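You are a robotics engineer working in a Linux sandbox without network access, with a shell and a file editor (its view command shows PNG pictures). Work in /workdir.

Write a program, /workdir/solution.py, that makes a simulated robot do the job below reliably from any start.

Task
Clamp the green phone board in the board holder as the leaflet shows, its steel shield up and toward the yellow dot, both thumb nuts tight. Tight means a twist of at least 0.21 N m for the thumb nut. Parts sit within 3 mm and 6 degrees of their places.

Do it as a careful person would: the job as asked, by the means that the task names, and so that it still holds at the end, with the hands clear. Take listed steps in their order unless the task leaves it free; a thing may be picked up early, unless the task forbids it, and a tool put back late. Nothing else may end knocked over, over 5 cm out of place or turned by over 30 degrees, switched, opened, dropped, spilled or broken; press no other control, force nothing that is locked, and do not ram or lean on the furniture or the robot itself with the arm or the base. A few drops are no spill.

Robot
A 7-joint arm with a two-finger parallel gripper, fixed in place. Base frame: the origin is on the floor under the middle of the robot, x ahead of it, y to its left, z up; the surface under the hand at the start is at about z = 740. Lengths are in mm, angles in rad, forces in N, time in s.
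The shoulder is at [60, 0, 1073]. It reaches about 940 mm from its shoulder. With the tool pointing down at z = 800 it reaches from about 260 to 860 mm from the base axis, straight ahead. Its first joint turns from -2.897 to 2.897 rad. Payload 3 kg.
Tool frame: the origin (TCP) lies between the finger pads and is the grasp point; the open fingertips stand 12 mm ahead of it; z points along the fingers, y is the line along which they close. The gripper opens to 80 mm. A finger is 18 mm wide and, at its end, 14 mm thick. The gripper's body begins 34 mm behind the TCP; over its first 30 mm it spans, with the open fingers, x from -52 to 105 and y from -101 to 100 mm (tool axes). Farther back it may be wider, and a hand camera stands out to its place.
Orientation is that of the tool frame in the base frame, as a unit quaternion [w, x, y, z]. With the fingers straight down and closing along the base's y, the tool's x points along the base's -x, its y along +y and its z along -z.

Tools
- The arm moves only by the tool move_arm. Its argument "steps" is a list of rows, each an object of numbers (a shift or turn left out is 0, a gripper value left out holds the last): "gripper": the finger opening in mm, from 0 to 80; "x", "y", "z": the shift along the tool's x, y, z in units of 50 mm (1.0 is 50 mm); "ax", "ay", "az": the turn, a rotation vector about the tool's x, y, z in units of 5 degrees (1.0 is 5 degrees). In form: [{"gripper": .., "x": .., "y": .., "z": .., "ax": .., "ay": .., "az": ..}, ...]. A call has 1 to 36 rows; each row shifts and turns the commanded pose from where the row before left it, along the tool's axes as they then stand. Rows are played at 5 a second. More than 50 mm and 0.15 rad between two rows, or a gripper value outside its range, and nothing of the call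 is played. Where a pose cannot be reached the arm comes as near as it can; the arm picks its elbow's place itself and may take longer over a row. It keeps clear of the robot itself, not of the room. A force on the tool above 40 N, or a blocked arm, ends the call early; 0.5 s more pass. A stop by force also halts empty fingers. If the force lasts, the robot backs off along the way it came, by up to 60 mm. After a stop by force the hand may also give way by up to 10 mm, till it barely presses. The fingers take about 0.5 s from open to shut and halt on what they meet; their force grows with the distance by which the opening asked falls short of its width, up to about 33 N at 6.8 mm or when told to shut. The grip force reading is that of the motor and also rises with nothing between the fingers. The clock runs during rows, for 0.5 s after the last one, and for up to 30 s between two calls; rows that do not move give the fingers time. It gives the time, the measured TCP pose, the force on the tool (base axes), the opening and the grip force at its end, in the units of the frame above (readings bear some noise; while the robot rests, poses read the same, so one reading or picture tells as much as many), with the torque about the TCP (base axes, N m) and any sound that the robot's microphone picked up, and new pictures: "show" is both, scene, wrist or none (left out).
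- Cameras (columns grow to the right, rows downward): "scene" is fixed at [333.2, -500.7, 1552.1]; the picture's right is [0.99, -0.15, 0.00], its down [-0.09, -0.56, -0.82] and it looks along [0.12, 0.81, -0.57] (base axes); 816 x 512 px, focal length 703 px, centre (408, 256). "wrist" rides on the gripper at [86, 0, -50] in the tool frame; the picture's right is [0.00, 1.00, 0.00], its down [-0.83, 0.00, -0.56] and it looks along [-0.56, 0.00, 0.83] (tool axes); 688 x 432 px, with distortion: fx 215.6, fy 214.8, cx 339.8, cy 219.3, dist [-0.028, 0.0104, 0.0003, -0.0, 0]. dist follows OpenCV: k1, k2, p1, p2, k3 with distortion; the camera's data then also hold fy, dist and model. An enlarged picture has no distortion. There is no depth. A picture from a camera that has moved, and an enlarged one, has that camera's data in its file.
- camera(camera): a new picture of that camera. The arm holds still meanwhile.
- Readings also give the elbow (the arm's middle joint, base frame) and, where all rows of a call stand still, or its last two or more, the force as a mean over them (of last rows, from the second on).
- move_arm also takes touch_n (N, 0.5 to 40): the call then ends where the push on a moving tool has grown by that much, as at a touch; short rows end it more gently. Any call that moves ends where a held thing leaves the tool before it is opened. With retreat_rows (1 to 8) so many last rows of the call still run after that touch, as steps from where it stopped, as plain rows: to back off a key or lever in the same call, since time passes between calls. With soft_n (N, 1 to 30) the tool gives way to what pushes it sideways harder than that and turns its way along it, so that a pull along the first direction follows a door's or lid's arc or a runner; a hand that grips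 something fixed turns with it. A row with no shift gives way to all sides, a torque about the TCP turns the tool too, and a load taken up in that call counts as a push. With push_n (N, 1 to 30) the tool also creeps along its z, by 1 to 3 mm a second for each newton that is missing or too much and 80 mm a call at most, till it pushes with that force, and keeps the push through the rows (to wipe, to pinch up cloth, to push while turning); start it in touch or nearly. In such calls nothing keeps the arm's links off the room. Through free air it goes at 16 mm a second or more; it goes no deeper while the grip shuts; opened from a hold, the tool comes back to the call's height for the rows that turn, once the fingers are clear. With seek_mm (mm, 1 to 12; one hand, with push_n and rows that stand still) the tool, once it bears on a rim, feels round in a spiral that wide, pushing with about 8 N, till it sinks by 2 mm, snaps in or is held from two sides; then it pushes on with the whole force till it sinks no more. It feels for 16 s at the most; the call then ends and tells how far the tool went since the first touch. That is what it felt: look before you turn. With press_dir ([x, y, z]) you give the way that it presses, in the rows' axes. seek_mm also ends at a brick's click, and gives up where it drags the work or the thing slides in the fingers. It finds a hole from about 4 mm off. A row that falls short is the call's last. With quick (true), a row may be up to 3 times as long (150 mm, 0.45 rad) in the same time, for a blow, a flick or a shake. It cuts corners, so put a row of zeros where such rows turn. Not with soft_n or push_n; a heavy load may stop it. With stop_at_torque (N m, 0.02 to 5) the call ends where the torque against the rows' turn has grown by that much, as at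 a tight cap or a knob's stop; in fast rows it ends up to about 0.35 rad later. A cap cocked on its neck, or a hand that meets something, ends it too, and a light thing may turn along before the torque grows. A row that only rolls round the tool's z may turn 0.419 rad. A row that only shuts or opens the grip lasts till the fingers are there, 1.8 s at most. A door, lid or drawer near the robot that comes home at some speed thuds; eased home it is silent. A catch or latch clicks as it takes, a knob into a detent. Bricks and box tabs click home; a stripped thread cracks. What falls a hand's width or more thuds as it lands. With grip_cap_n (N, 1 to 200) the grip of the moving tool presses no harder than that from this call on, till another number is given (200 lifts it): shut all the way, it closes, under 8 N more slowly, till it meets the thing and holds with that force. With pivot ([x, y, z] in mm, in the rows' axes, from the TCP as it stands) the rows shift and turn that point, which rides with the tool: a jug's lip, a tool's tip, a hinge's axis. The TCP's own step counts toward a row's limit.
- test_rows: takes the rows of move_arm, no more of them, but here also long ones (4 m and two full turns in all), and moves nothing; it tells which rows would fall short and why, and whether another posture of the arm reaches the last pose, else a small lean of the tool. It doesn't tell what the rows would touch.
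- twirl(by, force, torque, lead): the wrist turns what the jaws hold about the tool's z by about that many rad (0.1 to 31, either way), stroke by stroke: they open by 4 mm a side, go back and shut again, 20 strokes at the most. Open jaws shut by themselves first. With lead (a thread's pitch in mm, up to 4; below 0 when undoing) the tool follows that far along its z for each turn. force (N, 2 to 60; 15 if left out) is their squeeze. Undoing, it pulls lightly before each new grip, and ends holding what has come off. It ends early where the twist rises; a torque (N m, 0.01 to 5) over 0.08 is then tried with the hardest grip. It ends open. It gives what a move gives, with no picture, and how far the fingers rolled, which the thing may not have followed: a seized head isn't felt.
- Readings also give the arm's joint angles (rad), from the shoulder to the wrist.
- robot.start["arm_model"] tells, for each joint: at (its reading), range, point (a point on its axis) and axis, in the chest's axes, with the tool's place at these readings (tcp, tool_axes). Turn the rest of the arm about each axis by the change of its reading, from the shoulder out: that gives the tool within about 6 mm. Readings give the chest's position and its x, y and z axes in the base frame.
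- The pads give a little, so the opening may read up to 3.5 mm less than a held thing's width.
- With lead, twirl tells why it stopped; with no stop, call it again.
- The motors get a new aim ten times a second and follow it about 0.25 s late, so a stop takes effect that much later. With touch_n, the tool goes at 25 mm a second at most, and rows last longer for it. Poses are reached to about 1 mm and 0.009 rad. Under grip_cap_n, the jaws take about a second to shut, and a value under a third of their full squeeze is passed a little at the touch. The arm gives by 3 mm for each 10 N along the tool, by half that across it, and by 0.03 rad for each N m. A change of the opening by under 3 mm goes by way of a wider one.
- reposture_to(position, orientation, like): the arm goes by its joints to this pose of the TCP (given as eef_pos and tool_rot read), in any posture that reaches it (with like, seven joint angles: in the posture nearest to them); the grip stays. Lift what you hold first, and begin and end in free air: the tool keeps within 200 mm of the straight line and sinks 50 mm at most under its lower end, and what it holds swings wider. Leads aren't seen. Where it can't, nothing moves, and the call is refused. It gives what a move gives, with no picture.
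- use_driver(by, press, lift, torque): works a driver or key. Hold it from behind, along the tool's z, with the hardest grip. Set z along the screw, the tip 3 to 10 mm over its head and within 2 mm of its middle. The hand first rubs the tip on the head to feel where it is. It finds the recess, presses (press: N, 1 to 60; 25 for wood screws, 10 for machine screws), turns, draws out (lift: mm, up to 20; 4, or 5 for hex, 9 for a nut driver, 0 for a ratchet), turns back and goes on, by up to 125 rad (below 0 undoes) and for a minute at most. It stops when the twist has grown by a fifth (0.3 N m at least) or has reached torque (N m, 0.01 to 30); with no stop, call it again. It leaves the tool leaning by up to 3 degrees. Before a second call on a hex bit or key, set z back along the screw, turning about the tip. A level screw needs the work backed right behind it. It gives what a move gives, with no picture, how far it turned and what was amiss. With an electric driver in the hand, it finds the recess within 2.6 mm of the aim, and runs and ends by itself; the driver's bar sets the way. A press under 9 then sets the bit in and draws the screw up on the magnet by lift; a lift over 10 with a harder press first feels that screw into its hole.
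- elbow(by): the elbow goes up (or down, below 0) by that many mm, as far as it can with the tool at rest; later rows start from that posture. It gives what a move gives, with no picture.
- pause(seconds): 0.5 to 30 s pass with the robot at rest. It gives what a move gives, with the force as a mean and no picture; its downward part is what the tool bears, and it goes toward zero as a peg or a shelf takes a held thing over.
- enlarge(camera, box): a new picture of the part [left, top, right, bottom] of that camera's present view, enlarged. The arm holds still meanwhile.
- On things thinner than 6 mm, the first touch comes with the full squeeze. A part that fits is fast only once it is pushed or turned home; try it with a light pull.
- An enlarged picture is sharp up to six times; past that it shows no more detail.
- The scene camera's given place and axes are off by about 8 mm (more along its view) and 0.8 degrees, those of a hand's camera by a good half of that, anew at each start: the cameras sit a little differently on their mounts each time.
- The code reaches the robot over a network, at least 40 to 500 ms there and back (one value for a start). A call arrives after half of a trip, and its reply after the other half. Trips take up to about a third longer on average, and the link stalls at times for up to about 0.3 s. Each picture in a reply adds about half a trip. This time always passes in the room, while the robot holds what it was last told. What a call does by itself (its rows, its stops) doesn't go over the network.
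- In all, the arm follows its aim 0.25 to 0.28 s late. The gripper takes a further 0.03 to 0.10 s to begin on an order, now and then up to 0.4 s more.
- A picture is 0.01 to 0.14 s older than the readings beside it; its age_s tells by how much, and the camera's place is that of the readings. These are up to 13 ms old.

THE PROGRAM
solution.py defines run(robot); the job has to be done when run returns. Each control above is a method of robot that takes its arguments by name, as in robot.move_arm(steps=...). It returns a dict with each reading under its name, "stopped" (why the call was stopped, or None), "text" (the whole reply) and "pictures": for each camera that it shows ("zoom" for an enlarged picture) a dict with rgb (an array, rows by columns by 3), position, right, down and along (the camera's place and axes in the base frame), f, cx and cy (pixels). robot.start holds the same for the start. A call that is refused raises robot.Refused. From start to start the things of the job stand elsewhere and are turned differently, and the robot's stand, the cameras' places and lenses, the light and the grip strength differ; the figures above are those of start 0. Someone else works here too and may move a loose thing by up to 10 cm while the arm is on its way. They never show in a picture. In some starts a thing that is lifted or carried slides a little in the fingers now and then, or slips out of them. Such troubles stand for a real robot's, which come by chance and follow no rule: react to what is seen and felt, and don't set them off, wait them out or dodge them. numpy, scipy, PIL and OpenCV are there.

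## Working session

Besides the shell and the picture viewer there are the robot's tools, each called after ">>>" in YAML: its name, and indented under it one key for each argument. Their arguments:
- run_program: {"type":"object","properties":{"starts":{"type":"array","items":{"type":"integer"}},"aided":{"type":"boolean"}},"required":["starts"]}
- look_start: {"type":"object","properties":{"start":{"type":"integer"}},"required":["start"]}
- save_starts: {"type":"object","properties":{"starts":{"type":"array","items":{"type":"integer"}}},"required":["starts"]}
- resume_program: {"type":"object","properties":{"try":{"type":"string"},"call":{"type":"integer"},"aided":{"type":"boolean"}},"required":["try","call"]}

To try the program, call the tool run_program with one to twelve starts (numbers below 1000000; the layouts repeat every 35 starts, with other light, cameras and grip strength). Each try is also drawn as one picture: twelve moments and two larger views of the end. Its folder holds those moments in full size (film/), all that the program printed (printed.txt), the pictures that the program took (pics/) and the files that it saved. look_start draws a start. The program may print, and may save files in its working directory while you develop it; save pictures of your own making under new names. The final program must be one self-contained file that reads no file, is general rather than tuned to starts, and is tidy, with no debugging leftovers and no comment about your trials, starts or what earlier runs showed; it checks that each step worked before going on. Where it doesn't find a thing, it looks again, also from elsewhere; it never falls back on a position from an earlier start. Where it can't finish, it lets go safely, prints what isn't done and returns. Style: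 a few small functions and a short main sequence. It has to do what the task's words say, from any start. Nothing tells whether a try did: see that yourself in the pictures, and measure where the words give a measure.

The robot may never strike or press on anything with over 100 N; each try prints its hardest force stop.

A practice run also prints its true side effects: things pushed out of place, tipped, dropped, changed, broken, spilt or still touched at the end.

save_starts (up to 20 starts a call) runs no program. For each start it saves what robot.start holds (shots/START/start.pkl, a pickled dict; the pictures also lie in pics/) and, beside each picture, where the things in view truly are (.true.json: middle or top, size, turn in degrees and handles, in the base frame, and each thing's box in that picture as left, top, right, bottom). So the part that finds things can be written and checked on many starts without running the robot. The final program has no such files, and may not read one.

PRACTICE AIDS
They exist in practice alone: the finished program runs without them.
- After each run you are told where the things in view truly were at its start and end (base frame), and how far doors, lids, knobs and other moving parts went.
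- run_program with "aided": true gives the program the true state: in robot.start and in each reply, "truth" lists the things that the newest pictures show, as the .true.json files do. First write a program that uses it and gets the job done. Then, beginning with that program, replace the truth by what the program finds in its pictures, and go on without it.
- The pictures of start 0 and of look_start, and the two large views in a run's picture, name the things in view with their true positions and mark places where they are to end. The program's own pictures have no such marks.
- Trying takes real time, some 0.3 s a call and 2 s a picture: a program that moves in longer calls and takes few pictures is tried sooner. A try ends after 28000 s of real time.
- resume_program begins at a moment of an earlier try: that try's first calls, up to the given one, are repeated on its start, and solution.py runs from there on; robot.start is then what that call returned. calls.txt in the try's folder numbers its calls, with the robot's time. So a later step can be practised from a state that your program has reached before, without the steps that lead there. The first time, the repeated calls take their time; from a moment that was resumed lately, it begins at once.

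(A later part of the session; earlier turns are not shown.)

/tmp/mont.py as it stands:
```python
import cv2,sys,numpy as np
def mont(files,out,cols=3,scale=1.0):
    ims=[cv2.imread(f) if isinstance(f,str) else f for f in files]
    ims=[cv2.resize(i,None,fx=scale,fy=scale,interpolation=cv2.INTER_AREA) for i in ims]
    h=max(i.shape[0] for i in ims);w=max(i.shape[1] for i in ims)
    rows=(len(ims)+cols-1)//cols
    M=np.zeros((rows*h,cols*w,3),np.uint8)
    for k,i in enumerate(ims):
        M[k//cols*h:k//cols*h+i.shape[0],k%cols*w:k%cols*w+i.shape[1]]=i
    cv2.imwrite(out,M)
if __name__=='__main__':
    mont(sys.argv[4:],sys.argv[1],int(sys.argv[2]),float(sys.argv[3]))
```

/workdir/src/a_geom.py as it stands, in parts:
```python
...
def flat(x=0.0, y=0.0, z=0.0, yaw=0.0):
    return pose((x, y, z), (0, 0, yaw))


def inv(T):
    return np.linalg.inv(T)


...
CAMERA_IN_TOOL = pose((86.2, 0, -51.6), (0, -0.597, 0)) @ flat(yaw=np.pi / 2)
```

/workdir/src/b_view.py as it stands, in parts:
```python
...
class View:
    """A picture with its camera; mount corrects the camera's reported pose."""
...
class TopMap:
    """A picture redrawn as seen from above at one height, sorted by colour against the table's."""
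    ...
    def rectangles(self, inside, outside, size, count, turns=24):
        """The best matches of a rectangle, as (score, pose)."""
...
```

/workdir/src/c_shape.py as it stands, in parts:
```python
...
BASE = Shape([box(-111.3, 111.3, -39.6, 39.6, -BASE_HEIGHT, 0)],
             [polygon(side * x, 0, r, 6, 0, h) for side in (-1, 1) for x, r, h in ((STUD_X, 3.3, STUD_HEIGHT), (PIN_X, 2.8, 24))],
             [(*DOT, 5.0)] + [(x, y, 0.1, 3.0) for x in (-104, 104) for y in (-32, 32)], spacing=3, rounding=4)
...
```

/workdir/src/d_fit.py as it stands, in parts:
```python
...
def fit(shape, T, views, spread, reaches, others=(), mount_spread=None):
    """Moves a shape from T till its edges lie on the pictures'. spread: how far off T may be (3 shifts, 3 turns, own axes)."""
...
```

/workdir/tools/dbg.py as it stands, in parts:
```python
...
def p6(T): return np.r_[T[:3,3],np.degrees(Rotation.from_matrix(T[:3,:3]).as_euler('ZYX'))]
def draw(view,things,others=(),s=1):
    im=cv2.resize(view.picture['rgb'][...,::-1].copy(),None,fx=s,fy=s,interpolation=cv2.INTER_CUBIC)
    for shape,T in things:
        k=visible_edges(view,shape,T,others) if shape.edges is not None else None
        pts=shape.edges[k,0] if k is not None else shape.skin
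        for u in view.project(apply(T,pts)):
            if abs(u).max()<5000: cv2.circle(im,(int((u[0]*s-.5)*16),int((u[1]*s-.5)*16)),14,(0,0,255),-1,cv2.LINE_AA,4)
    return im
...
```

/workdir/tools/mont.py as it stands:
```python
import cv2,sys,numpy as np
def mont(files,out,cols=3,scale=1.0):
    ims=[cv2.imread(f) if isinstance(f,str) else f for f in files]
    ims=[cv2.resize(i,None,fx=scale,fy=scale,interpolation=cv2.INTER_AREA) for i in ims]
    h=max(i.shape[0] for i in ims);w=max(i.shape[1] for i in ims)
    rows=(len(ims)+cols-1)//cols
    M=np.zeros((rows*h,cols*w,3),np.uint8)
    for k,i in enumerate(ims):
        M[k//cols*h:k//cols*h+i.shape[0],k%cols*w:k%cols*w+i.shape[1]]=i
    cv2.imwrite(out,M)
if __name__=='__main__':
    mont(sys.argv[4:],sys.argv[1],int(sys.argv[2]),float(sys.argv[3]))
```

```bash
cd /workdir; cat src/d_fit.py src/e_arm.py; cat tools/dbg.py; cat /tmp/main_gather.py
```

```text
# ---------------------------------------------------------------- fitting shapes to pictures

class Fit(NamedTuple):
    T: np.ndarray
    outline: float      # share of the visible edges that the picture shows
    circles: float      # the same for holes and marks
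    mount: np.ndarray


def visible_edges(view, shape, T, others):
    eye = apply(inv(T), view.camera[:3, 3])
    points = shape.edges[:, 0]
    facing = np.einsum("nk,nfk->nf", unit(eye - points), shape.edges[:, 2:])
    keep = (facing.max(1) > 0.05) & view.shows(view.project(apply(T, points)), 4) & ~shape.hides(points, eye, -0.1)
    hand = Thing(hand_shape(view.opening)[0], view.reported @ inv(CAMERA_IN_TOOL))
    for other in (*others, hand):
        there = inv(other.T) @ T
        keep &= ~other.shape.hides(apply(there, points), apply(there, eye), 0.4)
    return keep


def edge_candidates(view, points, directions, reach):
    """Across each projected edge point, the four best steps in colour: their offsets (mm) and strengths."""
    pixels = view.project(points)
    along = unit(view.project(points + 0.1 * directions) - pixels)
    across = along[:, ::-1] * [-1, 1]
    scale = view.picture["f"] / apply(inv(view.camera), points)[:, 2]
    step = np.maximum(reach * scale / 24, 0.3)
    line = pixels[:, None] + (np.arange(-26, 27) * step[:, None])[..., None] * across[:, None]
    half = (np.maximum(step, 0.9)[:, None] * across)[:, None]
    change = sum(view.sample(line + k * along[:, None] + half) - view.sample(line + k * along[:, None] - half) for k in (-2, -1, 0, 1, 2))
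    g = np.linalg.norm(change, axis=-1) / 5
    before, middle, after = g[:, :-2], g[:, 1:-1], g[:, 2:]
    peaks = np.where((middle > before) & (middle >= after), middle, 0)
    offsets = np.arange(-25, 26) + 0.5 * (before - after) / np.minimum(before - 2 * middle + after, -1e-6)
    best = np.argsort(-peaks, axis=1)[:, :4]
    peaks = np.take_along_axis(peaks, best, 1)
    strengths = peaks ** 2 / (peaks ** 2 + 0.07 ** 2) * (0.6 + 0.4 * peaks / (peaks[:, :1] + 1e-6))
    return pixels, across / scale[:, None], np.take_along_axis(offsets, best, 1) * (step / scale)[:, None], strengths, scale


def agreement(offsets, strengths, predicted, tolerance):
    """For each trial and edge point, the best candidate's weight and its offset."""
    weights = strengths * np.exp(-0.5 * ((offsets - predicted[..., None]) / tolerance[:, None]) ** 2)
    best = weights.argmax(-1)[..., None]
    return np.take_along_axis(weights, best, -1)[..., 0], np.take_along_axis(np.broadcast_to(offsets, weights.shape), best, -1)[..., 0]


def fit(shape, T, views, spread, reaches, others=(), mount_spread=None):
    """Moves a shape from T till its edges lie on the pictures'. spread: how far off T may be (3 shifts, 3 turns, own axes)."""
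    spread = np.r_[spread, mount_spread] if mount_spread is not None else np.array(spread, float)
    mount, x, random = views[0].mount, np.zeros(len(spread)), np.random.default_rng(0)

    def placed(x):
        v = x * spread
        if len(v) > 6:
            for view in views:
                view.mount = mount @ pose(v[6:9], v[9:])
        return T @ pose(v[:3], v[3:6])

    for level, reach in enumerate(reaches):
        rows = []
        for view in views:
            now = placed(x)
            keep = visible_edges(view, shape, now, others)
            if keep.sum() < 12:
                continue
            points = shape.edges[keep, 0]
            pixels, across, offsets, strengths, scale = edge_candidates(view, apply(now, points), shape.edges[keep, 1] @ now[:3, :3].T, reach)
            slopes = [((view.project(apply(placed(x + 0.01 * e), points)) - pixels) * across).sum(1) * 100 for e in np.eye(len(x))]
            rows.append((np.transpose(slopes), offsets, strengths, scale, shape.on_circle[keep]))
        if not rows:
            return Fit(placed(0 * x), 0.0, 0.0, mount)
        slopes, offsets, strengths, scale, on_circle = map(np.concatenate, zip(*rows))
        trials = np.zeros((1, len(x)))
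        if level == 0:
            scatter = np.minimum(1, 0.4 * reach / (np.sqrt((slopes ** 2).mean(0)) + 1e-9))
            trials = np.vstack([trials, random.normal(size=(40, len(x))) * scatter])
        for share in (0.3, 0.2, 0.14, 0.1, 0.1):
            tolerance = np.maximum(share * reach, 0.8 / scale)
            weights, targets = agreement(offsets, strengths, trials @ slopes.T, tolerance)
            trust = weights / (4 * tolerance ** 2)
            normal = (slopes.T * trust[:, None]) @ slopes + np.eye(len(x))
            trials = np.linalg.solve(normal, ((trust * targets) @ slopes - x)[..., None])[..., 0]
        best = trials[(weights.sum(1) - 0.5 * ((x + trials) ** 2).sum(1)).argmax()]
        x = x + best
    met = agreement(offsets, strengths, slopes @ best, np.maximum(0.3, 1.2 / scale))[0]
    return Fit(placed(x), met[~on_circle].sum() / max((~on_circle).sum(), 20), met[on_circle].sum() / max(on_circle.sum(), 14), views[0].mount)


# ---------------------------------------------------------------- the arm

class Trouble(Exception):
    """A step did not work out."""


def hand_pose(position, heading, pitch=0.0, roll=0.0):
    """The tool pointing down, its camera looking along heading; a pitch above zero swings the fingers toward the camera."""
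    return flat(*position, heading) @ pose(turn=(0, np.pi, 0)) @ pose(turn=(0, pitch, 0)) @ pose(turn=(roll, 0, 0))


def bearing(point):
    return np.arctan2(*(point[:2] - SHOULDER[:2])[::-1])


def wrist_turn(T):
    """How far the last joint stands from the middle of its range."""
    return (yaw_of(T) - bearing(apply(T, (0, 0, -207))) - np.pi / 4) % (2 * np.pi) - np.pi


def reachable(T, spare=0.0):
    x, y, z = apply(inv(T), SHOULDER)
    return 300 < np.hypot(z + 207, np.hypot(x, y) - 88) < 713 - spare and abs(wrist_turn(T)) < 2.68


def path(A, B, step):
    """Poses on the straight way from A to B, turning the way round that the wrist allows."""
    swing = wrist_turn(B) - wrist_turn(A) + bearing(apply(B, (0, 0, -207))) - bearing(apply(A, (0, 0, -207)))
    lean = turn_of(inv(flat(yaw=swing) @ A) @ B)
    count = int(max(apart(A, B) / step, (abs(swing) + np.linalg.norm(lean)) / 0.135)) + 1
    poses = []
    for t in np.linspace(0, 1, count + 1):
        poses.append(flat(yaw=t * swing) @ A @ pose(turn=t * lean))
        poses[-1][:3, 3] = (1 - t) * A[:3, 3] + t * B[:3, 3]
    return poses


def rows_along(poses):
    steps = [inv(a) @ b for a, b in zip(poses, poses[1:])]
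    return [dict(zip(("x", "y", "z", "ax", "ay", "az"), map(float, (*s[:3, 3] / 50, *np.degrees(turn_of(s)) / 5)))) for s in steps]


class Arm:
    """The robot's calls in terms of tool poses, reckoned in the frame of the hand camera's readings."""

    def __init__(self, robot):
        self.robot, self.mount, self.offset = robot, np.eye(4), np.zeros(3)
        self.note(robot.start)

    def note(self, reply):
        w, x, y, z = reply["tool_rot"]
        self.reply, self.opening = reply, reply["gripper_width"]
        self.T = pose(reply["eef_pos"] + self.offset, Rotation.from_quat((x, y, z, w)).as_rotvec())
        return reply["stopped"]

    def play(self, rows, **options):
        """Plays rows of any number; returns why they were stopped, or None."""
        for first in range(0, len(rows), 36):
            if self.note(self.robot.move_arm(steps=rows[first:first + 36], **options)):
                return self.reply["stopped"]
        return None

    def move(self, *targets, step=40):
        poses = [self.T]
        for target in targets:
            poses += path(poses[-1], target, step)[1:]
        stopped = self.play(rows_along(poses) + [{"z": 0.0}] * 2)
        if stopped or apart(self.T, targets[-1]) > 8:
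            raise Trouble(f"the arm did not get to its pose ({stopped})")

    def feel(self, target, force, step=4):
        """Goes toward the target till something pushes back; returns how far it fell short."""
        self.play(rows_along(path(self.T, target, step)), touch_n=force)
        return apart(self.T, target)

    def grip(self, opening):
        self.play([{"gripper": float(opening)}, {"z": 0.0}])

    def look(self, points=None):
        """A picture from the hand camera, enlarged round the given points if there are any."""
        if points is None:
            picture = self.robot.camera(camera="wrist")["pictures"]["wrist"]
        else:
            lens = View(self.robot.start["pictures"]["wrist"], self.mount)
            lens.reported = self.T @ CAMERA_IN_TOOL
            pixels = np.clip(lens.project(points), 0, lens.size)
            half = max(*(np.ptp(pixels, axis=0) / lens.size / 2 + 0.012), 1 / 12) * lens.size
            middle = np.clip((pixels.min(0) + pixels.max(0)) / 2, half, lens.size - half)
            frame = np.clip([middle - half, middle + half], 0, lens.size)
            picture = self.robot.enlarge(camera="wrist", box=[int(v) for v in frame.flat])["pictures"]["zoom"]
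        view = View(picture, self.mount, round(self.opening))
        self.T = view.reported @ inv(CAMERA_IN_TOOL)
        self.offset = self.T[:3, 3] - self.reply["eef_pos"]
        return view


def viewpoint(point, heading, height, back, pitch=0.0, roll=0.0):
    """The tool pose that puts the camera so high above a point and so far back from it."""
    T = hand_pose(apply(flat(*point, heading), (-back, 0, height)), heading, pitch, roll)
    return T @ pose(-CAMERA_IN_TOOL[:3, 3])


import sys,glob,pickle,json,time,os
sys.path[:0]=['/workdir/tools']
from mont import mont
_src=''.join(open(f).read() for f in sorted(glob.glob('/workdir/src/*.py')))
exec(compile(_src,'lib','exec'))
np.set_printoptions(precision=2,suppress=True,linewidth=200)
def p6(T): return np.r_[T[:3,3],np.degrees(Rotation.from_matrix(T[:3,:3]).as_euler('ZYX'))]
def draw(view,things,others=(),s=1):
    im=cv2.resize(view.picture['rgb'][...,::-1].copy(),None,fx=s,fy=s,interpolation=cv2.INTER_CUBIC)
    for shape,T in things:
        k=visible_edges(view,shape,T,others) if shape.edges is not None else None
        pts=shape.edges[k,0] if k is not None else shape.skin
        for u in view.project(apply(T,pts)):
            if abs(u).max()<5000: cv2.circle(im,(int((u[0]*s-.5)*16),int((u[1]*s-.5)*16)),14,(0,0,255),-1,cv2.LINE_AA,4)
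    return im
def loadpic(path):
    j=json.load(open(path.replace('.png','.json')));j={k:(np.array(v) if isinstance(v,list) else v) for k,v in j.items()}
    j['rgb']=cv2.imread(path)[...,::-1].copy();return j
import pickle
def run(robot):
    arm=Arm(robot); log=[]
    def shot(tag,pts=None):
        v=arm.look(pts); log.append(dict(tag=tag,pic=v.picture,reply={k:x for k,x in arm.reply.items() if k!='pictures'})); return v
    m=TopMap(View(robot.start['pictures']['scene']),SHOULDER,950,750,4)
    B=m.rectangles(m.masks['grey'],m.masks['table'],(222,80),1,36)[0][1]
    if (B[:2,3]-SHOULDER[:2])@B[:2,1]<0: B=B@flat(yaw=np.pi)
    c=B[:3,3]; across=yaw_of(B)+np.pi/2
    S=viewpoint(c,across,370,110,0.26)
    up=arm.T.copy();up[2,3]=max(up[2,3],1060)
    arm.move(up,S)
    shot('survey')
    truth=robot.camera(camera='wrist')['truth']
    shot('base0',apply(B,BASE.corners*[1.2,1.5,1]))
    kinds={'jaw block':BLOCK,'clamp bar':BAR,'green phone board':BOARD,'thumb nut':NUT}
    parts=[t for t in robot.start['truth'] if t['name'] in kinds]
    for t in parts:
        shot('zoom '+t['name'],apply(flat(*t['centre'],np.radians(t['yaw'])),kinds[t['name']].corners*1.3))
    b=bearing(c)
    for h,height,back,pitch,roll in ((-1.0,200,60,0.0,0),(0.2,190,90,0.0,0.3),(1.2,210,0,0.45,0),(2.2,190,90,0.0,-0.3),(3.2,200,60,0.0,0)):
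        P=viewpoint(c,b+h,height,back,pitch,roll)
        print(h,reachable(P),wrist_turn(P))
        try: arm.move(P)
        except Trouble as e: print(e)
        print(arm.reply['joint angles'],apart(arm.T,P))
        shot('cal',apply(B,BASE.corners*[1.15,1.4,1]))
    seen=set()
    for t in parts:
        p=np.array(t['centre'])
        if t['name'] in seen or np.linalg.norm(p[:2]-SHOULDER[:2])>700 or apply(inv(B),p)[1]>40: continue
        seen.add(t['name'])
        for h in (-0.8,0.8,2.6):
            P=hand_pose(p+[0,0,70],bearing(p)+h)
            arm.move(P)
            shot('near '+t['name'],apply(flat(*p,np.radians(t['yaw'])),kinds[t['name']].corners*1.4))
    pickle.dump(dict(log=log,B=B,truth=robot.start['truth'],truth2=truth,scene=robot.start['pictures']['scene']),open('log.pkl','wb'))
```

```bash
cd /workdir; ls runs/006_start1 runs/006_start1/pics | head -50; cat > tools/cal6.py <<'E'
exec(open('/workdir/tools/dbg.py').read())
res={}
for s in (1,5,7,10,13,16,18,19):
    D=pickle.load(open(f'/workdir/runs/006_start{s}/log.pkl','rb'))
    log=D['log']; B=D['B']
    t0=time.time()
    v0=[View(l['pic']) for l in log if l['tag']=='base0']
    best=None
    for flip in (0,np.pi):
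        T=B@flat(yaw=flip); T[2,3]=752
        f=fit(BASE,T,v0,(20,20,.5,.002,.002,.08),(20,10,5,2.5))
        if flip==0: f0=f
        print(s,flip,p6(f.T),round(f.outline,2),round(f.circles,2))
    vs=v0+[View(l['pic']) for l in log if l['tag']=='cal']
    f=fit(BASE,f0.T,vs,(10,10,5,.002,.002,.05),(10,5,2.5,1.2,1.2),mount_spread=(4,4,4,.008,.008,.008))
    print('  joint',p6(f.T),round(f.outline,2),round(f.circles,2),'mount',p6(f.mount),round(time.time()-t0,1))
    for v in vs:
        g=fit(BASE,f.T,[v],(1,1,.01,.0001,.0001,.01),(1.2,1.2))
        print('     ',p6(inv(f.T)@g.T),round(g.outline,2),round(g.circles,2))
    res[s]=(f.T,f.mount)
pickle.dump(res,open('/workdir/tools/cal6.pkl','wb'))
E
python tools/cal6.py
```

```text
runs/006_start1:
calls.txt
film
film.png
log.pkl
pics
printed.txt
solution.py

runs/006_start1/pics:
000_scene.json
000_scene.png
000_wrist.json
000_wrist.png
002_wrist.json
002_wrist.png
003_wrist.json
003_wrist.png
004_zoom.json
004_zoom.png
005_zoom.json
005_zoom.png
006_zoom.json
006_zoom.png
007_zoom.json
007_zoom.png
008_zoom.json
008_zoom.png
009_zoom.json
009_zoom.png
010_zoom.json
010_zoom.png
011_zoom.json
011_zoom.png
014_zoom.json
014_zoom.png
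016_zoom.json
016_zoom.png
019_zoom.json
019_zoom.png
021_zoom.json
021_zoom.png
024_zoom.json
024_zoom.png
027_zoom.json
027_zoom.png
029_zoom.json
029_zoom.png
032_zoom.json
032_zoom.png
1 0 [527.78 522.31 751.22 -44.74   0.    -0.03] 0.65 0.3
1 3.141592653589793 [527.82 522.31 751.17 135.27  -0.01   0.03] 0.65 0.28
  joint [523.63 523.53 752.98 -45.04  -0.06   0.08] 0.85 0.71 mount [ 1.51 -1.82  6.25  0.27 -0.01 -0.16] 0.6
      [ 0.03 -0.04  0.    0.02  0.    0.  ] 0.84 0.71
      [ 0.17  0.03  0.   -0.01  0.    0.  ] 0.92 0.72
      [-0.04 -0.02  0.    0.01  0.    0.  ] 0.77 0.72
      [-0.16  0.09  0.    0.05  0.    0.  ] 0.92 0.67
      [-0.11 -0.1  -0.   -0.07 -0.   -0.  ] 0.87 0.71
      [ 0.03  0.03 -0.   -0.01  0.   -0.  ] 0.83 0.76
5 0 [480.93 555.26 752.84 -45.55   0.06   0.  ] 0.81 0.77
5 3.141592653589793 [480.85 555.36 752.78 134.42  -0.01  -0.01] 0.81 0.59
  joint [488.33 558.36 753.56 -44.99   0.06   0.14] 0.85 0.76 mount [-0.65  1.49  2.02 -0.57 -0.3  -0.82] 0.7
      [ 0.01 -0.04  0.    0.04  0.    0.  ] 0.81 0.81
      [ 0.08 -0.01  0.    0.01  0.    0.  ] 0.93 0.75
      [-0.04  0.02  0.    0.06  0.    0.  ] 0.76 0.76
      [-0.09 -0.03  0.    0.    0.    0.  ] 0.96 0.74
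      [-0.15 -0.02 -0.   -0.01 -0.   -0.  ] 0.87 0.74
      [ 0.09  0.06 -0.   -0.1   0.    0.  ] 0.82 0.79
7 0 [490.77 560.95 752.91 -44.8    0.06   0.02] 0.68 0.65
7 3.141592653589793 [491.04 560.72 752.83 135.18  -0.04  -0.01] 0.67 0.5
  joint [489.92 558.92 753.11 -44.75  -0.07   0.06] 0.62 0.4 mount [ 0.98 -1.33  2.91 -0.21 -0.18  0.02] 0.6
      [-0.09 -0.01 -0.    0.06 -0.    0.  ] 0.81 0.72
      [ 1.84 -0.06 -0.   -0.13 -0.   -0.  ] 0.9 0.75
      [-1.66  0.06 -0.    0.01  0.    0.  ] 0.76 0.59
      [-0.55 -1.39  0.   -0.61  0.   -0.  ] 0.64 0.36
      [-2.62  0.21  0.    0.22  0.   -0.  ] 0.47 0.31
      [ 0.02  0.02  0.   -0.08 -0.   -0.  ] 0.53 0.21
10 0 [746.82 296.14 751.5  -90.11   0.02   0.  ] 0.68 0.33
10 3.141592653589793 [746.8  296.18 751.53  89.88  -0.01  -0.  ] 0.68 0.31
  joint [743.8  304.31 752.79 -90.2   -0.06   0.15] 0.6 0.3 mount [ 1.46  3.22  5.49 -0.05 -0.15  0.68] 0.5
      [-0.07 -0.09  0.    0.08 -0.    0.  ] 0.69 0.31
      [ 0.75  0.01  0.   -0.02 -0.   -0.  ] 0.79 0.25
      [ 1.84  0.02  0.    0.02  0.   -0.  ] 0.7 0.63
      [-0.19 -0.19  0.    0.03 -0.    0.  ] 0.53 0.33
      [ 2.17 -0.01  0.   -0.07 -0.    0.  ] 0.59 0.2
      [-0.55  0.33  0.    0.53 -0.    0.  ] 0.4 0.26
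13 0 [563.37 558.34 752.11 -45.12   0.01   0.04] 0.68 0.46
13 3.141592653589793 [563.95 557.85 751.9  134.86  -0.02  -0.04] 0.73 0.31
  joint [559.13 558.5  753.04 -45.13  -0.01   0.16] 0.78 0.66 mount [ 2.73 -1.91  2.04  0.    0.03  0.02] 0.4
      [ 0.01 -0.1   0.   -0.02  0.    0.  ] 0.76 0.71
      [ 0.46  0.17  0.   -0.04  0.    0.  ] 0.85 0.65
      [ 0.18 -0.04  0.    0.02  0.    0.  ] 0.68 0.68
      [-0.4  -0.07  0.    0.05  0.    0.  ] 0.86 0.64
      [-0.2   0.14  0.   -0.03 -0.   -0.  ] 0.79 0.67
      [-0.04 -0.04 -0.   -0.01 -0.   -0.  ] 0.87 0.68
16 0 [563.02 549.85 752.06 -43.82  -0.     0.02] 0.3 0.12
16 3.141592653589793 [560.91 548.18 752.15 134.68  -0.    -0.04] 0.45 0.2
  joint [565.73 552.34 749.42 -46.56  -0.06  -0.  ] 0.4 0.15 mount [ 2.34 -1.85  3.13  1.12  0.14 -1.32] 0.6
      [ 1.35 -0.04  0.    0.03 -0.    0.  ] 0.5 0.09
      [-0.15  0.35 -0.    0.31  0.   -0.  ] 0.49 0.12
      [-1.26 -0.16 -0.   -0.07  0.   -0.  ] 0.3 0.12
      [ 0.03  0.24 -0.   -0.24  0.   -0.  ] 0.53 0.18
      [-0.16 -0.07  0.    0.13 -0.   -0.  ] 0.39 0.18
      [ 0.57 -0.01  0.   -0.16 -0.   -0.  ] 0.37 0.17
18 0 [527.5  524.88 752.15 -45.02   0.01   0.11] 0.72 0.69
18 3.141592653589793 [527.46 524.91 752.18 134.97   0.01  -0.11] 0.72 0.51
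  joint [524.18 525.64 757.12 -43.68   0.07   0.  ] 0.59 0.39 mount [-0.95  5.55 -4.16 -1.25  0.64  0.76] 0.6
      [-0.06  0.03 -0.    0.03  0.    0.  ] 0.76 0.63
      [-0.5  -0.92  0.   -0.33 -0.    0.  ] 0.68 0.18
      [ 0.    0.1  -0.   -0.11 -0.   -0.  ] 0.69 0.57
      [-1.51 -0.22 -0.   -0.01 -0.   -0.  ] 0.8 0.43
      [-0.11  1.25 -0.   -0.61 -0.   -0.  ] 0.44 0.29
      [0.02 0.05 0.   0.01 0.   0.  ] 0.54 0.22
19 0 [523.97 519.33 751.52 -45.18  -0.06  -0.01] 0.68 0.44
19 3.141592653589793 [524.13 519.08 752.02 134.78   0.01  -0.01] 0.68 0.33
  joint [523.68 523.42 752.73 -45.12  -0.04   0.14] 0.9 0.75 mount [ 2.2   2.24 -6.44 -0.15 -0.09 -0.26] 0.5
      [-0.   -0.04  0.    0.03  0.    0.  ] 0.85 0.75
      [ 0.    0.07 -0.   -0.    0.    0.  ] 0.91 0.75
      [ 0.07 -0.02  0.    0.02  0.    0.  ] 0.83 0.75
      [-0.22  0.07 -0.    0.03  0.   -0.  ] 0.96 0.71
      [ 0.1  -0.01 -0.   -0.   -0.    0.  ] 0.93 0.74
      [-0.03 -0.01 -0.   -0.03  0.   -0.  ] 0.96 0.81
```

```bash
cd /workdir; cat > /tmp/v.py <<'E'
exec(open('/workdir/tools/dbg.py').read())
res=pickle.load(open('/workdir/tools/cal6.pkl','rb'))
fs=[]
for s in (16,10):
    D=pickle.load(open(f'/workdir/runs/006_start{s}/log.pkl','rb'))
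    T,m=res[s]
    for k,l in enumerate([l for l in D['log'] if l['tag'] in('base0','cal')]):
        v=View(l['pic'],m); cv2.imwrite(f'/tmp/o{s}_{k}.png',draw(v,[(BASE,T)])); fs.append(f'/tmp/o{s}_{k}.png')
        print(v.size,v.picture['f'],v.picture.get('age_s'),p6(v.reported@inv(CAMERA_IN_TOOL)))
mont('/workdir/view/a.png',3,0.8,fs)
E
cat tools/mont.py; python /tmp/v.py
```

```text
import cv2,sys,numpy as np
def mont(files,out,cols=3,scale=1.0):
    ims=[cv2.imread(f) if isinstance(f,str) else f for f in files]
    ims=[cv2.resize(i,None,fx=scale,fy=scale,interpolation=cv2.INTER_AREA) for i in ims]
    h=max(i.shape[0] for i in ims);w=max(i.shape[1] for i in ims)
    rows=(len(ims)+cols-1)//cols
    M=np.zeros((rows*h,cols*w,3),np.uint8)
    for k,i in enumerate(ims):
        M[k//cols*h:k//cols*h+i.shape[0],k%cols*w:k%cols*w+i.shape[1]]=i
    cv2.imwrite(out,M)
if __name__=='__main__':
    mont(sys.argv[4:],sys.argv[1],int(sys.argv[2]),float(sys.argv[3]))
[688 433] 776.0 0.096 [ 549.03  533.46 1045.36 -135.16  -14.99  179.91]
[688 433] 318.2 0.09 [ 605.41  557.73  900.65  170.32   -0.03 -179.79]
[688 433] 371.1 0.099 [ 588.75  550.6   891.27 -121.36    0.18 -162.82]
[688 433] 264.3 0.101 [ 563.69  592.42  881.04  -82.98  -17.58 -174.13]
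[688 433] 280.9 0.079 [580.01 544.93 890.65  -6.78   0.23 162.78]
[688 433] 364.1 0.096 [561.65 543.11 897.8   50.66  -0.2  179.89]
[688 433] 776.0 0.039 [ 693.9   298.08 1046.93 -179.97  -14.69  179.84]
[688 433] 328.5 0.057 [ 754.65  283.7   899.7   146.56   -0.26 -179.83]
[688 433] 291.8 0.033 [ 740.75  282.4   889.63 -144.64    0.18 -162.6 ]
[688 433] 274.5 0.054 [731.03 352.44 876.66 -87.34 -25.97 179.98]
[688 433] 312.9 0.051 [729.61 283.14 890.01 -30.15   0.01 162.84]
[688 433] 336.1 0.026 [711.24 286.52 897.92  27.14   0.08 179.98][ WARN:0@0.434] global loadsave.cpp:275 findDecoder imread_('w'): can't open/read file: check file path/integrity
[ WARN:0@0.434] global loadsave.cpp:275 findDecoder imread_('o'): can't open/read file: check file path/integrity
[ WARN:0@0.434] global loadsave.cpp:275 findDecoder imread_('r'): can't open/read file: check file path/integrity
[ WARN:0@0.434] global loadsave.cpp:275 findDecoder imread_('k'): can't open/read file: check file path/integrity
[ WARN:0@0.434] global loadsave.cpp:275 findDecoder imread_('d'): can't open/read file: check file path/integrity
[ WARN:0@0.434] global loadsave.cpp:275 findDecoder imread_('i'): can't open/read file: check file path/integrity
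[ WARN:0@0.434] global loadsave.cpp:275 findDecoder imread_('r'): can't open/read file: check file path/integrity
[ WARN:0@0.434] global loadsave.cpp:275 findDecoder imread_('v'): can't open/read file: check file path/integrity
[ WARN:0@0.434] global loadsave.cpp:275 findDecoder imread_('i'): can't open/read file: check file path/integrity
[ WARN:0@0.434] global loadsave.cpp:275 findDecoder imread_('e'): can't open/read file: check file path/integrity
[ WARN:0@0.434] global loadsave.cpp:275 findDecoder imread_('w'): can't open/read file: check file path/integrity
[ WARN:0@0.434] global loadsave.cpp:275 findDecoder imread_('a'): can't open/read file: check file path/integrity
[ WARN:0@0.434] global loadsave.cpp:275 findDecoder imread_('p'): can't open/read file: check file path/integrity
[ WARN:0@0.434] global loadsave.cpp:275 findDecoder imread_('n'): can't open/read file: check file path/integrity
[ WARN:0@0.434] global loadsave.cpp:275 findDecoder imread_('g'): can't open/read file: check file path/integrity
Traceback (most recent call last):
  File "/tmp/v.py", line 10, in <module>
    mont('/workdir/view/a.png',3,0.8,fs)
    ~~~~^^^^^^^^^^^^^^^^^^^^^^^^^^^^^^^^
  File "/workdir/tools/mont.py", line 4, in mont
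    ims=[cv2.resize(i,None,fx=scale,fy=scale,interpolation=cv2.INTER_AREA) for i in ims]
         ~~~~~~~~~~^^^^^^^^^^^^^^^^^^^^^^^^^^^^^^^^^^^^^^^^^^^^^^^^^^^^^^^
cv2.error: OpenCV(4.12.0) :-1: error: (-5:Bad argument) in function 'resize'
> Overload resolution failed:
>  - Argument 'fx' can not be treated as a double
>  - Argument 'fx' can not be treated as a double
```

```bash
cd /workdir; sed -i "s#mont('/workdir/view/a.png',3,0.8,fs)#mont(fs,'/workdir/view/a.png',3,0.9)#" /tmp/v.py; python /tmp/v.py >/dev/null
```

```text
(no output)
```

View /workdir/view/a.png

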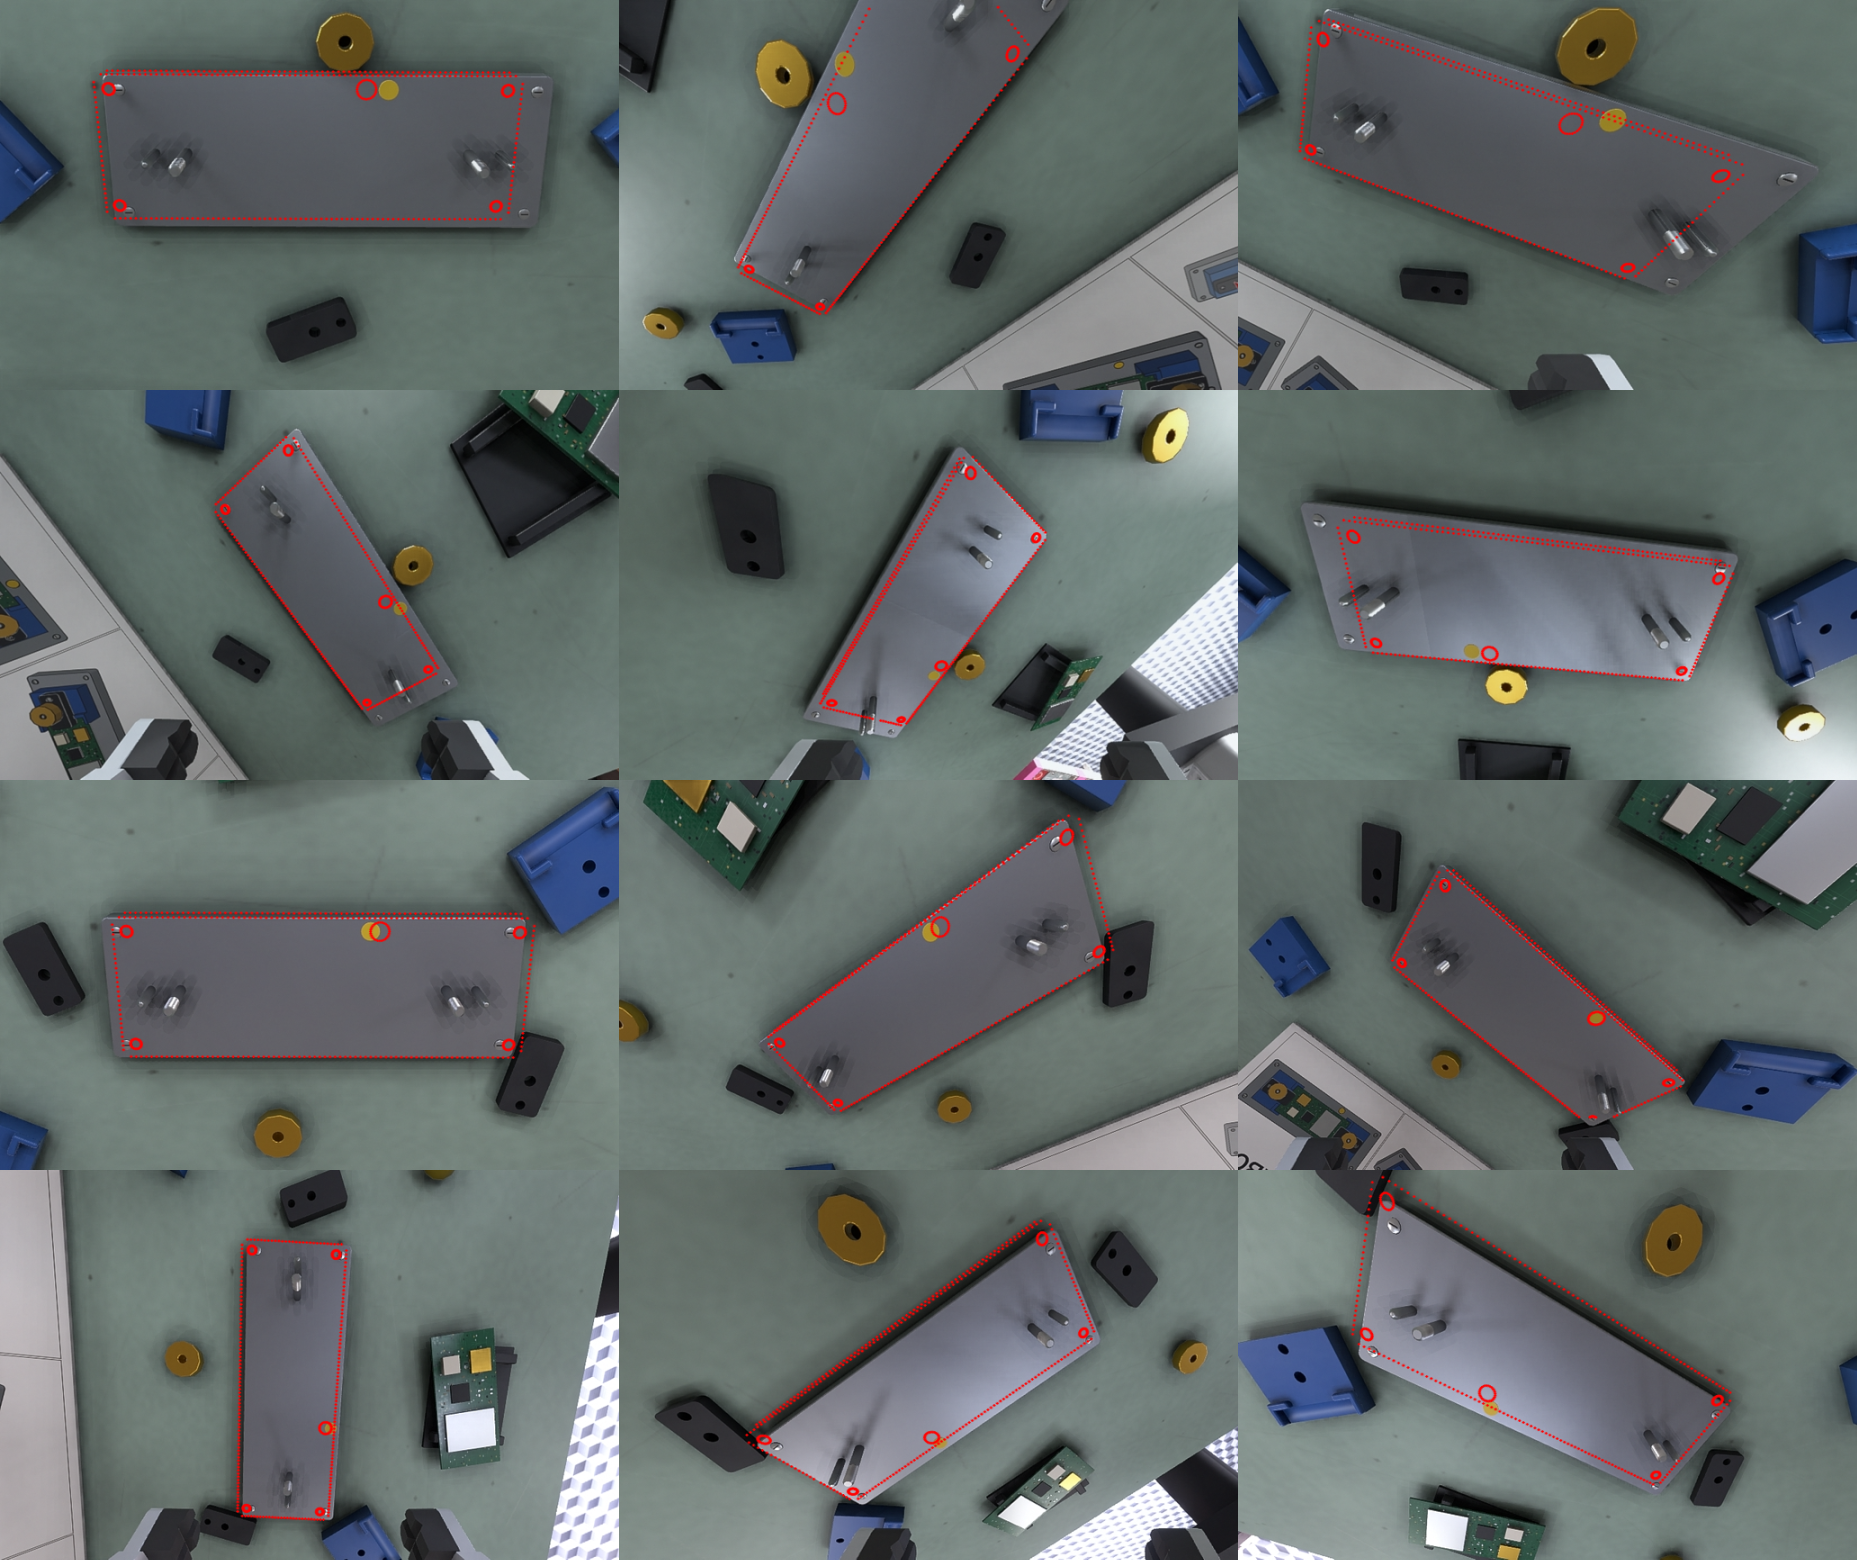

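```bash
cd /workdir; cat > tools/cal7.py <<'E'
exec(open('/workdir/tools/dbg.py').read())
for s in (1,5,7,10,13,16,18,19):
    D=pickle.load(open(f'/workdir/runs/006_start{s}/log.pkl','rb'))
    log=D['log']; B=D['B']
    print(s,[(t['name'],t['size']) for t in D['truth'] if t['name'] in('jaw block','clamp bar','green phone board','thumb nut')])
    v=View(log[0]['pic'])
    m=TopMap(v,B[:3,3],200,752,2)
    sc,T=m.rectangles(m.masks['grey'],1-m.masks['grey'],(222,80),1,90)[0]
    print('   scene',p6(B),'survey',round(sc,2),p6(T))
E
python tools/cal7.py; cat shots/16/pics/*scene*.true.json | head -c 1500
```

```text
1 [('jaw block', [50.0, 58.0, 18.0]), ('clamp bar', [48.0, 24.0, 8.0]), ('jaw block', [50.0, 58.0, 18.0]), ('clamp bar', [48.0, 24.0, 8.0]), ('green phone board', [110.0, 50.0, 6.0]), ('thumb nut', [28.0, 28.0, 14.0]), ('thumb nut', [28.0, 28.0, 14.0])]
   scene [534. 510. 750. -45.   0.   0.] survey 0.94 [524. 522. 752. 136.   0.   0.]
5 [('jaw block', [50.0, 58.0, 18.0]), ('clamp bar', [48.0, 24.0, 8.0]), ('jaw block', [50.0, 58.0, 18.0]), ('clamp bar', [48.0, 24.0, 8.0]), ('green phone board', [110.0, 50.0, 6.0]), ('thumb nut', [28.0, 28.0, 14.0]), ('thumb nut', [28.0, 28.0, 14.0])]
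   scene [470. 566. 750. -45.   0.   0.] survey 0.91 [480. 554. 752. 134.   0.   0.]
7 [('jaw block', [50.0, 58.0, 18.0]), ('clamp bar', [48.0, 24.0, 8.0]), ('jaw block', [50.0, 58.0, 18.0]), ('clamp bar', [48.0, 24.0, 8.0]), ('green phone board', [110.0, 50.0, 6.0]), ('thumb nut', [28.0, 28.0, 14.0]), ('thumb nut', [28.0, 28.0, 14.0])]
   scene [494. 542. 750. -45.   0.   0.] survey 0.93 [490. 560. 752. 136.   0.   0.]
10 [('jaw block', [50.0, 58.0, 18.0]), ('clamp bar', [48.0, 24.0, 8.0]), ('jaw block', [50.0, 58.0, 18.0]), ('clamp bar', [48.0, 24.0, 8.0]), ('green phone board', [110.0, 50.0, 6.0]), ('thumb nut', [28.0, 28.0, 14.0]), ('thumb nut', [28.0, 28.0, 14.0])]
   scene [734. 298. 750. -90.   0.   0.] survey 0.96 [746. 298. 752.  90.   0.   0.]
13 [('jaw block', [50.0, 58.0, 18.0]), ('clamp bar', [48.0, 24.0, 8.0]), ('jaw block', [50.0, 58.0, 18.0]), ('clamp bar', [48.0, 24.0, 8.0]), ('green phone board', [110.0, 50.0, 6.0]), ('thumb nut', [28.0, 28.0, 14.0]), ('thumb nut', [28.0, 28.0, 14.0])]
   scene [586. 558. 750. -45.   0.   0.] survey 0.93 [562. 558. 752. 134.   0.   0.]
16 [('jaw block', [50.0, 58.0, 18.0]), ('clamp bar', [48.0, 24.0, 8.0]), ('jaw block', [50.0, 58.0, 18.0]), ('clamp bar', [48.0, 24.0, 8.0]), ('green phone board', [110.0, 50.0, 6.0]), ('thumb nut', [28.0, 28.0, 14.0]), ('thumb nut', [28.0, 28.0, 14.0])]
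   scene [578. 562. 750. -45.   0.   0.] survey 0.96 [556. 552. 752. 134.   0.   0.]
18 [('jaw block', [50.0, 58.0, 18.0]), ('clamp bar', [48.0, 24.0, 8.0]), ('jaw block', [50.0, 58.0, 18.0]), ('clamp bar', [48.0, 24.0, 8.0]), ('green phone board', [110.0, 50.0, 6.0]), ('thumb nut', [28.0, 28.0, 14.0]), ('thumb nut', [28.0, 28.0, 14.0])]
   scene [538. 510. 750. -45.   0.   0.] survey 0.86 [528. 524. 752. 136.   0.   0.]
19 [('jaw block', [50.0, 58.0, 18.0]), ('clamp bar', [48.0, 24.0, 8.0]), ('jaw block', [50.0, 58.0, 18.0]), ('clamp bar', [48.0, 24.0, 8.0]), ('green phone board', [110.0, 50.0, 6.0]), ('thumb nut', [28.0, 28.0, 14.0]), ('thumb nut', [28.0, 28.0, 14.0])]
   scene [538. 526. 750. -45.   0.   0.] survey 0.89 [524. 518. 752. 134.   0.   0.]
{"time_s": 0.0, "things": [{"name": "jaw block", "centre": [431.0, 679.0, 749.0], "size": [50.0, 58.0, 18.0], "yaw": 178.0, "tilt": 0, "foot_top_z": [740.0, 758.0], "box": [220, 415, 283, 473]}, {"name": "clamp bar", "centre": [639.0, 628.0, 744.0], "size": [48.0, 24.0, 8.0], "yaw": 157.0, "tilt": 0, "foot_top_z": [740.0, 748.0], "box": [232, 313, 254, 340]}, {"name": "jaw block", "centre": [687.0, 436.0, 749.0], "size": [50.0, 58.0, 18.0], "yaw": -5.0, "tilt": 0, "foot_top_z": [740.0, 758.0], "box": [333, 255, 380, 287]}, {"name": "clamp bar", "centre": [756.0, 353.0, 744.0], "size": [48.0, 24.0, 8.0], "yaw": 14.0, "tilt": 0, "foot_top_z": [740.0, 748.0], "box": [371, 227, 400, 247]}, {"name": "green phone board", "centre": [437.0, 426.0, 755.0], "size": [110.0, 50.0, 6.0], "yaw": -20.0, "tilt": 15, "foot_top_z": [740.0, 770.0], "box": [418, 334, 470, 404]}, {"name": "thumb nut", "centre": [514.0, 525.0, 747.0], "size": [28.0, 28.0, 14.0], "yaw": 14.0, "tilt": 0, "foot_top_z": [740.0, 754.0], "box": [337, 346, 358, 366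]}, {"name": "thumb nut", "centre": [657.0, 366.0, 747.0], "size": [28.0, 28.0, 14.0], "yaw": 147.0, "tilt": 0, "foot_top_z": [740.0, 754.0], "box": [397, 260, 415, 275]}]}
```

```bash
cd /workdir; cat > tools/cal7.py <<'E'
exec(open('/workdir/tools/dbg.py').read())
res={}
for s in (1,5,7,10,13,16,18,19):
    D=pickle.load(open(f'/workdir/runs/006_start{s}/log.pkl','rb'))
    log=D['log']; B=D['B']
    v=View(log[0]['pic'])
    m=TopMap(v,B[:3,3],200,752,2)
    sc,T=m.rectangles(m.masks['grey'],1-m.masks['grey'],(222,80),1,90)[0]
    if T[:2,0]@B[:2,0]<0: T=T@flat(yaw=np.pi)
    vs=[View(l['pic']) for l in log if l['tag'] in('base0','cal')]
    print(s)
    for v in vs:
        g=fit(BASE,T,[v],(6,6,6,.01,.01,.02),(14,7,3.5,1.5,1.2))
        print('     ',p6(g.T),round(g.outline,2),round(g.circles,2))
    f=fit(BASE,T,vs,(10,10,5,.002,.002,.05),(12,8,5,2.5,1.2,1.2),mount_spread=(4,4,4,.008,.008,.008))
    print('  joint',p6(f.T),round(f.outline,2),round(f.circles,2),'mount',p6(f.mount))
    res[s]=(f.T,f.mount)
pickle.dump(res,open('/workdir/tools/cal6.pkl','wb'))
E
python tools/cal7.py
```

```text
1
      [523.64 521.27 759.48 -44.74  -0.07   0.24] 0.86 0.7
      [520.96 521.98 759.01 -44.8    0.07   0.1 ] 0.92 0.72
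      [521.96 521.32 758.92 -44.83  -0.19   0.2 ] 0.78 0.71
      [524.88 524.51 759.44 -44.71  -0.1    0.27] 0.93 0.67
      [526.16 526.83 758.56 -44.65  -0.48  -0.38] 0.93 0.69
      [523.84 526.57 758.76 -44.83   0.17  -0.04] 0.84 0.78
  joint [523.63 523.53 752.98 -45.04  -0.06   0.1 ] 0.85 0.71 mount [ 1.51 -1.82  6.24  0.28 -0.01 -0.16]
5
      [481.   554.93 753.6  -45.39   0.57  -0.42] 0.83 0.79
      [483.35 560.65 753.41 -45.28   1.19   0.13] 0.94 0.75
      [484.59 554.83 752.96 -45.49   0.32  -0.47] 0.77 0.75
      [489.2  553.04 755.81 -45.51  -0.37  -0.17] 0.96 0.74
      [493.56 556.16 753.21 -45.12  -0.74  -0.09] 0.87 0.74
      [493.56 561.33 754.07 -45.49   0.08   0.55] 0.89 0.73
  joint [488.32 558.38 753.55 -44.99   0.04   0.14] 0.85 0.76 mount [-0.65  1.48  2.03 -0.57 -0.29 -0.82]
7
      [490.05 559.65 755.62 -44.89  -0.07   0.73] 0.84 0.73
      [490.7  557.55 756.22 -44.97  -0.02   0.27] 0.9 0.76
      [488.13 560.47 755.55 -44.98  -0.23   0.5 ] 0.84 0.7
      [485.81 560.75 754.58 -44.88  -0.03   0.3 ] 0.91 0.74
      [485.25 558.67 756.11 -45.01  -0.05   0.11] 0.86 0.76
      [487.09 555.61 756.29 -44.99   0.11   0.04] 0.81 0.8
  joint [488.13 557.74 753.12 -45.08  -0.06   0.23] 0.83 0.73 mount [-0.83 -4.    1.12  0.17  0.11 -0.07]
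10
      [742.67 298.76 760.   -90.12  -0.01   0.95] 0.9 0.74
      [739.47 299.4  758.46 -90.12  -0.19   0.61] 0.8 0.76
      [739.31 300.96 758.75 -89.96   0.32   0.65] 0.84 0.75
      [740.77 303.   757.95 -90.11   0.61   0.22] 0.95 0.71
      [741.31 302.23 757.2  -90.29   0.36  -0.2 ] 0.97 0.78
      [739.71 301.02 758.01 -90.2    0.08  -0.74] 0.96 0.78
  joint [739.91 300.34 752.92 -89.96   0.09   0.21] 0.88 0.74 mount [ 0.38 -0.81  4.97 -0.12  0.17  0.63]
13
      [561.89 557.09 756.19 -45.14  -0.02   0.81] 0.81 0.69
      [559.74 555.23 756.   -45.15   0.22   0.18] 0.85 0.63
      [561.1  557.75 756.53 -45.11   0.01   0.44] 0.69 0.68
      [561.08 560.37 756.17 -45.08  -0.05   0.31] 0.87 0.63
      [559.06 562.35 754.87 -45.16  -0.12  -0.27] 0.79 0.68
      [556.47 559.84 755.27 -45.17   0.07  -0.4 ] 0.9 0.73
  joint [559.13 558.5  753.05 -45.13  -0.02   0.14] 0.78 0.66 mount [ 2.74 -1.89  2.04  0.    0.03  0.02]
16
      [554.62 549.31 769.64 -45.45   0.02   0.08] 0.89 0.78
      [545.69 558.83 766.28 -45.47   0.18   0.25] 0.96 0.74
      [551.28 548.23 766.13 -45.43   0.12  -0.04] 0.89 0.79
      [561.27 550.29 769.8  -45.43   0.2    0.15] 0.95 0.73
      [569.52 554.85 748.23 -45.22  -0.39  -0.19] 0.4 0.17
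      [565.67 557.72 749.73 -45.5    0.04  -0.  ] 0.4 0.18
  joint [557.16 555.09 755.2  -46.17  -0.04   0.07] 0.42 0.32 mount [ 4.35  2.39  9.68  0.52 -0.63  0.26]
18
      [527.5  524.91 751.89 -45.02   0.02   0.93] 0.76 0.67
      [527.54 521.63 752.17 -45.13  -0.01   0.14] 0.81 0.69
      [527.16 526.4  751.83 -45.13  -0.21   0.88] 0.75 0.67
      [523.04 527.04 750.47 -45.02  -0.15   0.25] 0.82 0.64
      [519.9  524.71 752.26 -45.17  -0.03  -0.41] 0.81 0.69
      [520.3  521.01 751.7  -45.13   0.06  -0.4 ] 0.9 0.75
  joint [523.61 523.48 753.68 -44.97  -0.03   0.14] 0.78 0.69 mount [ 0.4  -1.65 -3.6  -0.08  0.19  0.2 ]
19
      [523.48 521.08 745.99 -45.2    0.15   0.29] 0.87 0.75
      [524.28 521.64 745.91 -45.2    0.28   0.11] 0.91 0.75
      [527.45 522.3  746.84 -45.24   0.11   0.07] 0.83 0.75
      [526.37 522.22 745.99 -45.26   0.05  -0.13] 0.96 0.7
      [522.79 522.98 745.05 -45.13  -0.31   0.18] 0.93 0.75
      [521.82 523.81 745.65 -45.25  -0.1    0.23] 0.96 0.81
  joint [523.69 523.4  752.74 -45.12  -0.02   0.14] 0.9 0.75 mount [ 2.21  2.26 -6.44 -0.16 -0.1  -0.25]
```

```bash
cd /workdir; cat > /tmp/v.py <<'E'
exec(open('/workdir/tools/dbg.py').read())
ims=[]
D=pickle.load(open(f'/workdir/runs/006_start1/log.pkl','rb'))
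print([l['tag'] for l in D['log']])
for l in D['log']:
    if l['tag'].startswith('near'): ims.append(l['pic']['rgb'][...,::-1].copy())
mont(ims,'/workdir/view/a.png',3,0.95)
E
python /tmp/v.py
```

```text
['survey', 'base0', 'zoom jaw block', 'zoom clamp bar', 'zoom jaw block', 'zoom clamp bar', 'zoom green phone board', 'zoom thumb nut', 'zoom thumb nut', 'cal', 'cal', 'cal', 'cal', 'cal', 'near jaw block', 'near jaw block', 'near jaw block', 'near clamp bar', 'near clamp bar', 'near clamp bar', 'near green phone board', 'near green phone board', 'near green phone board', 'near thumb nut', 'near thumb nut', 'near thumb nut']
```

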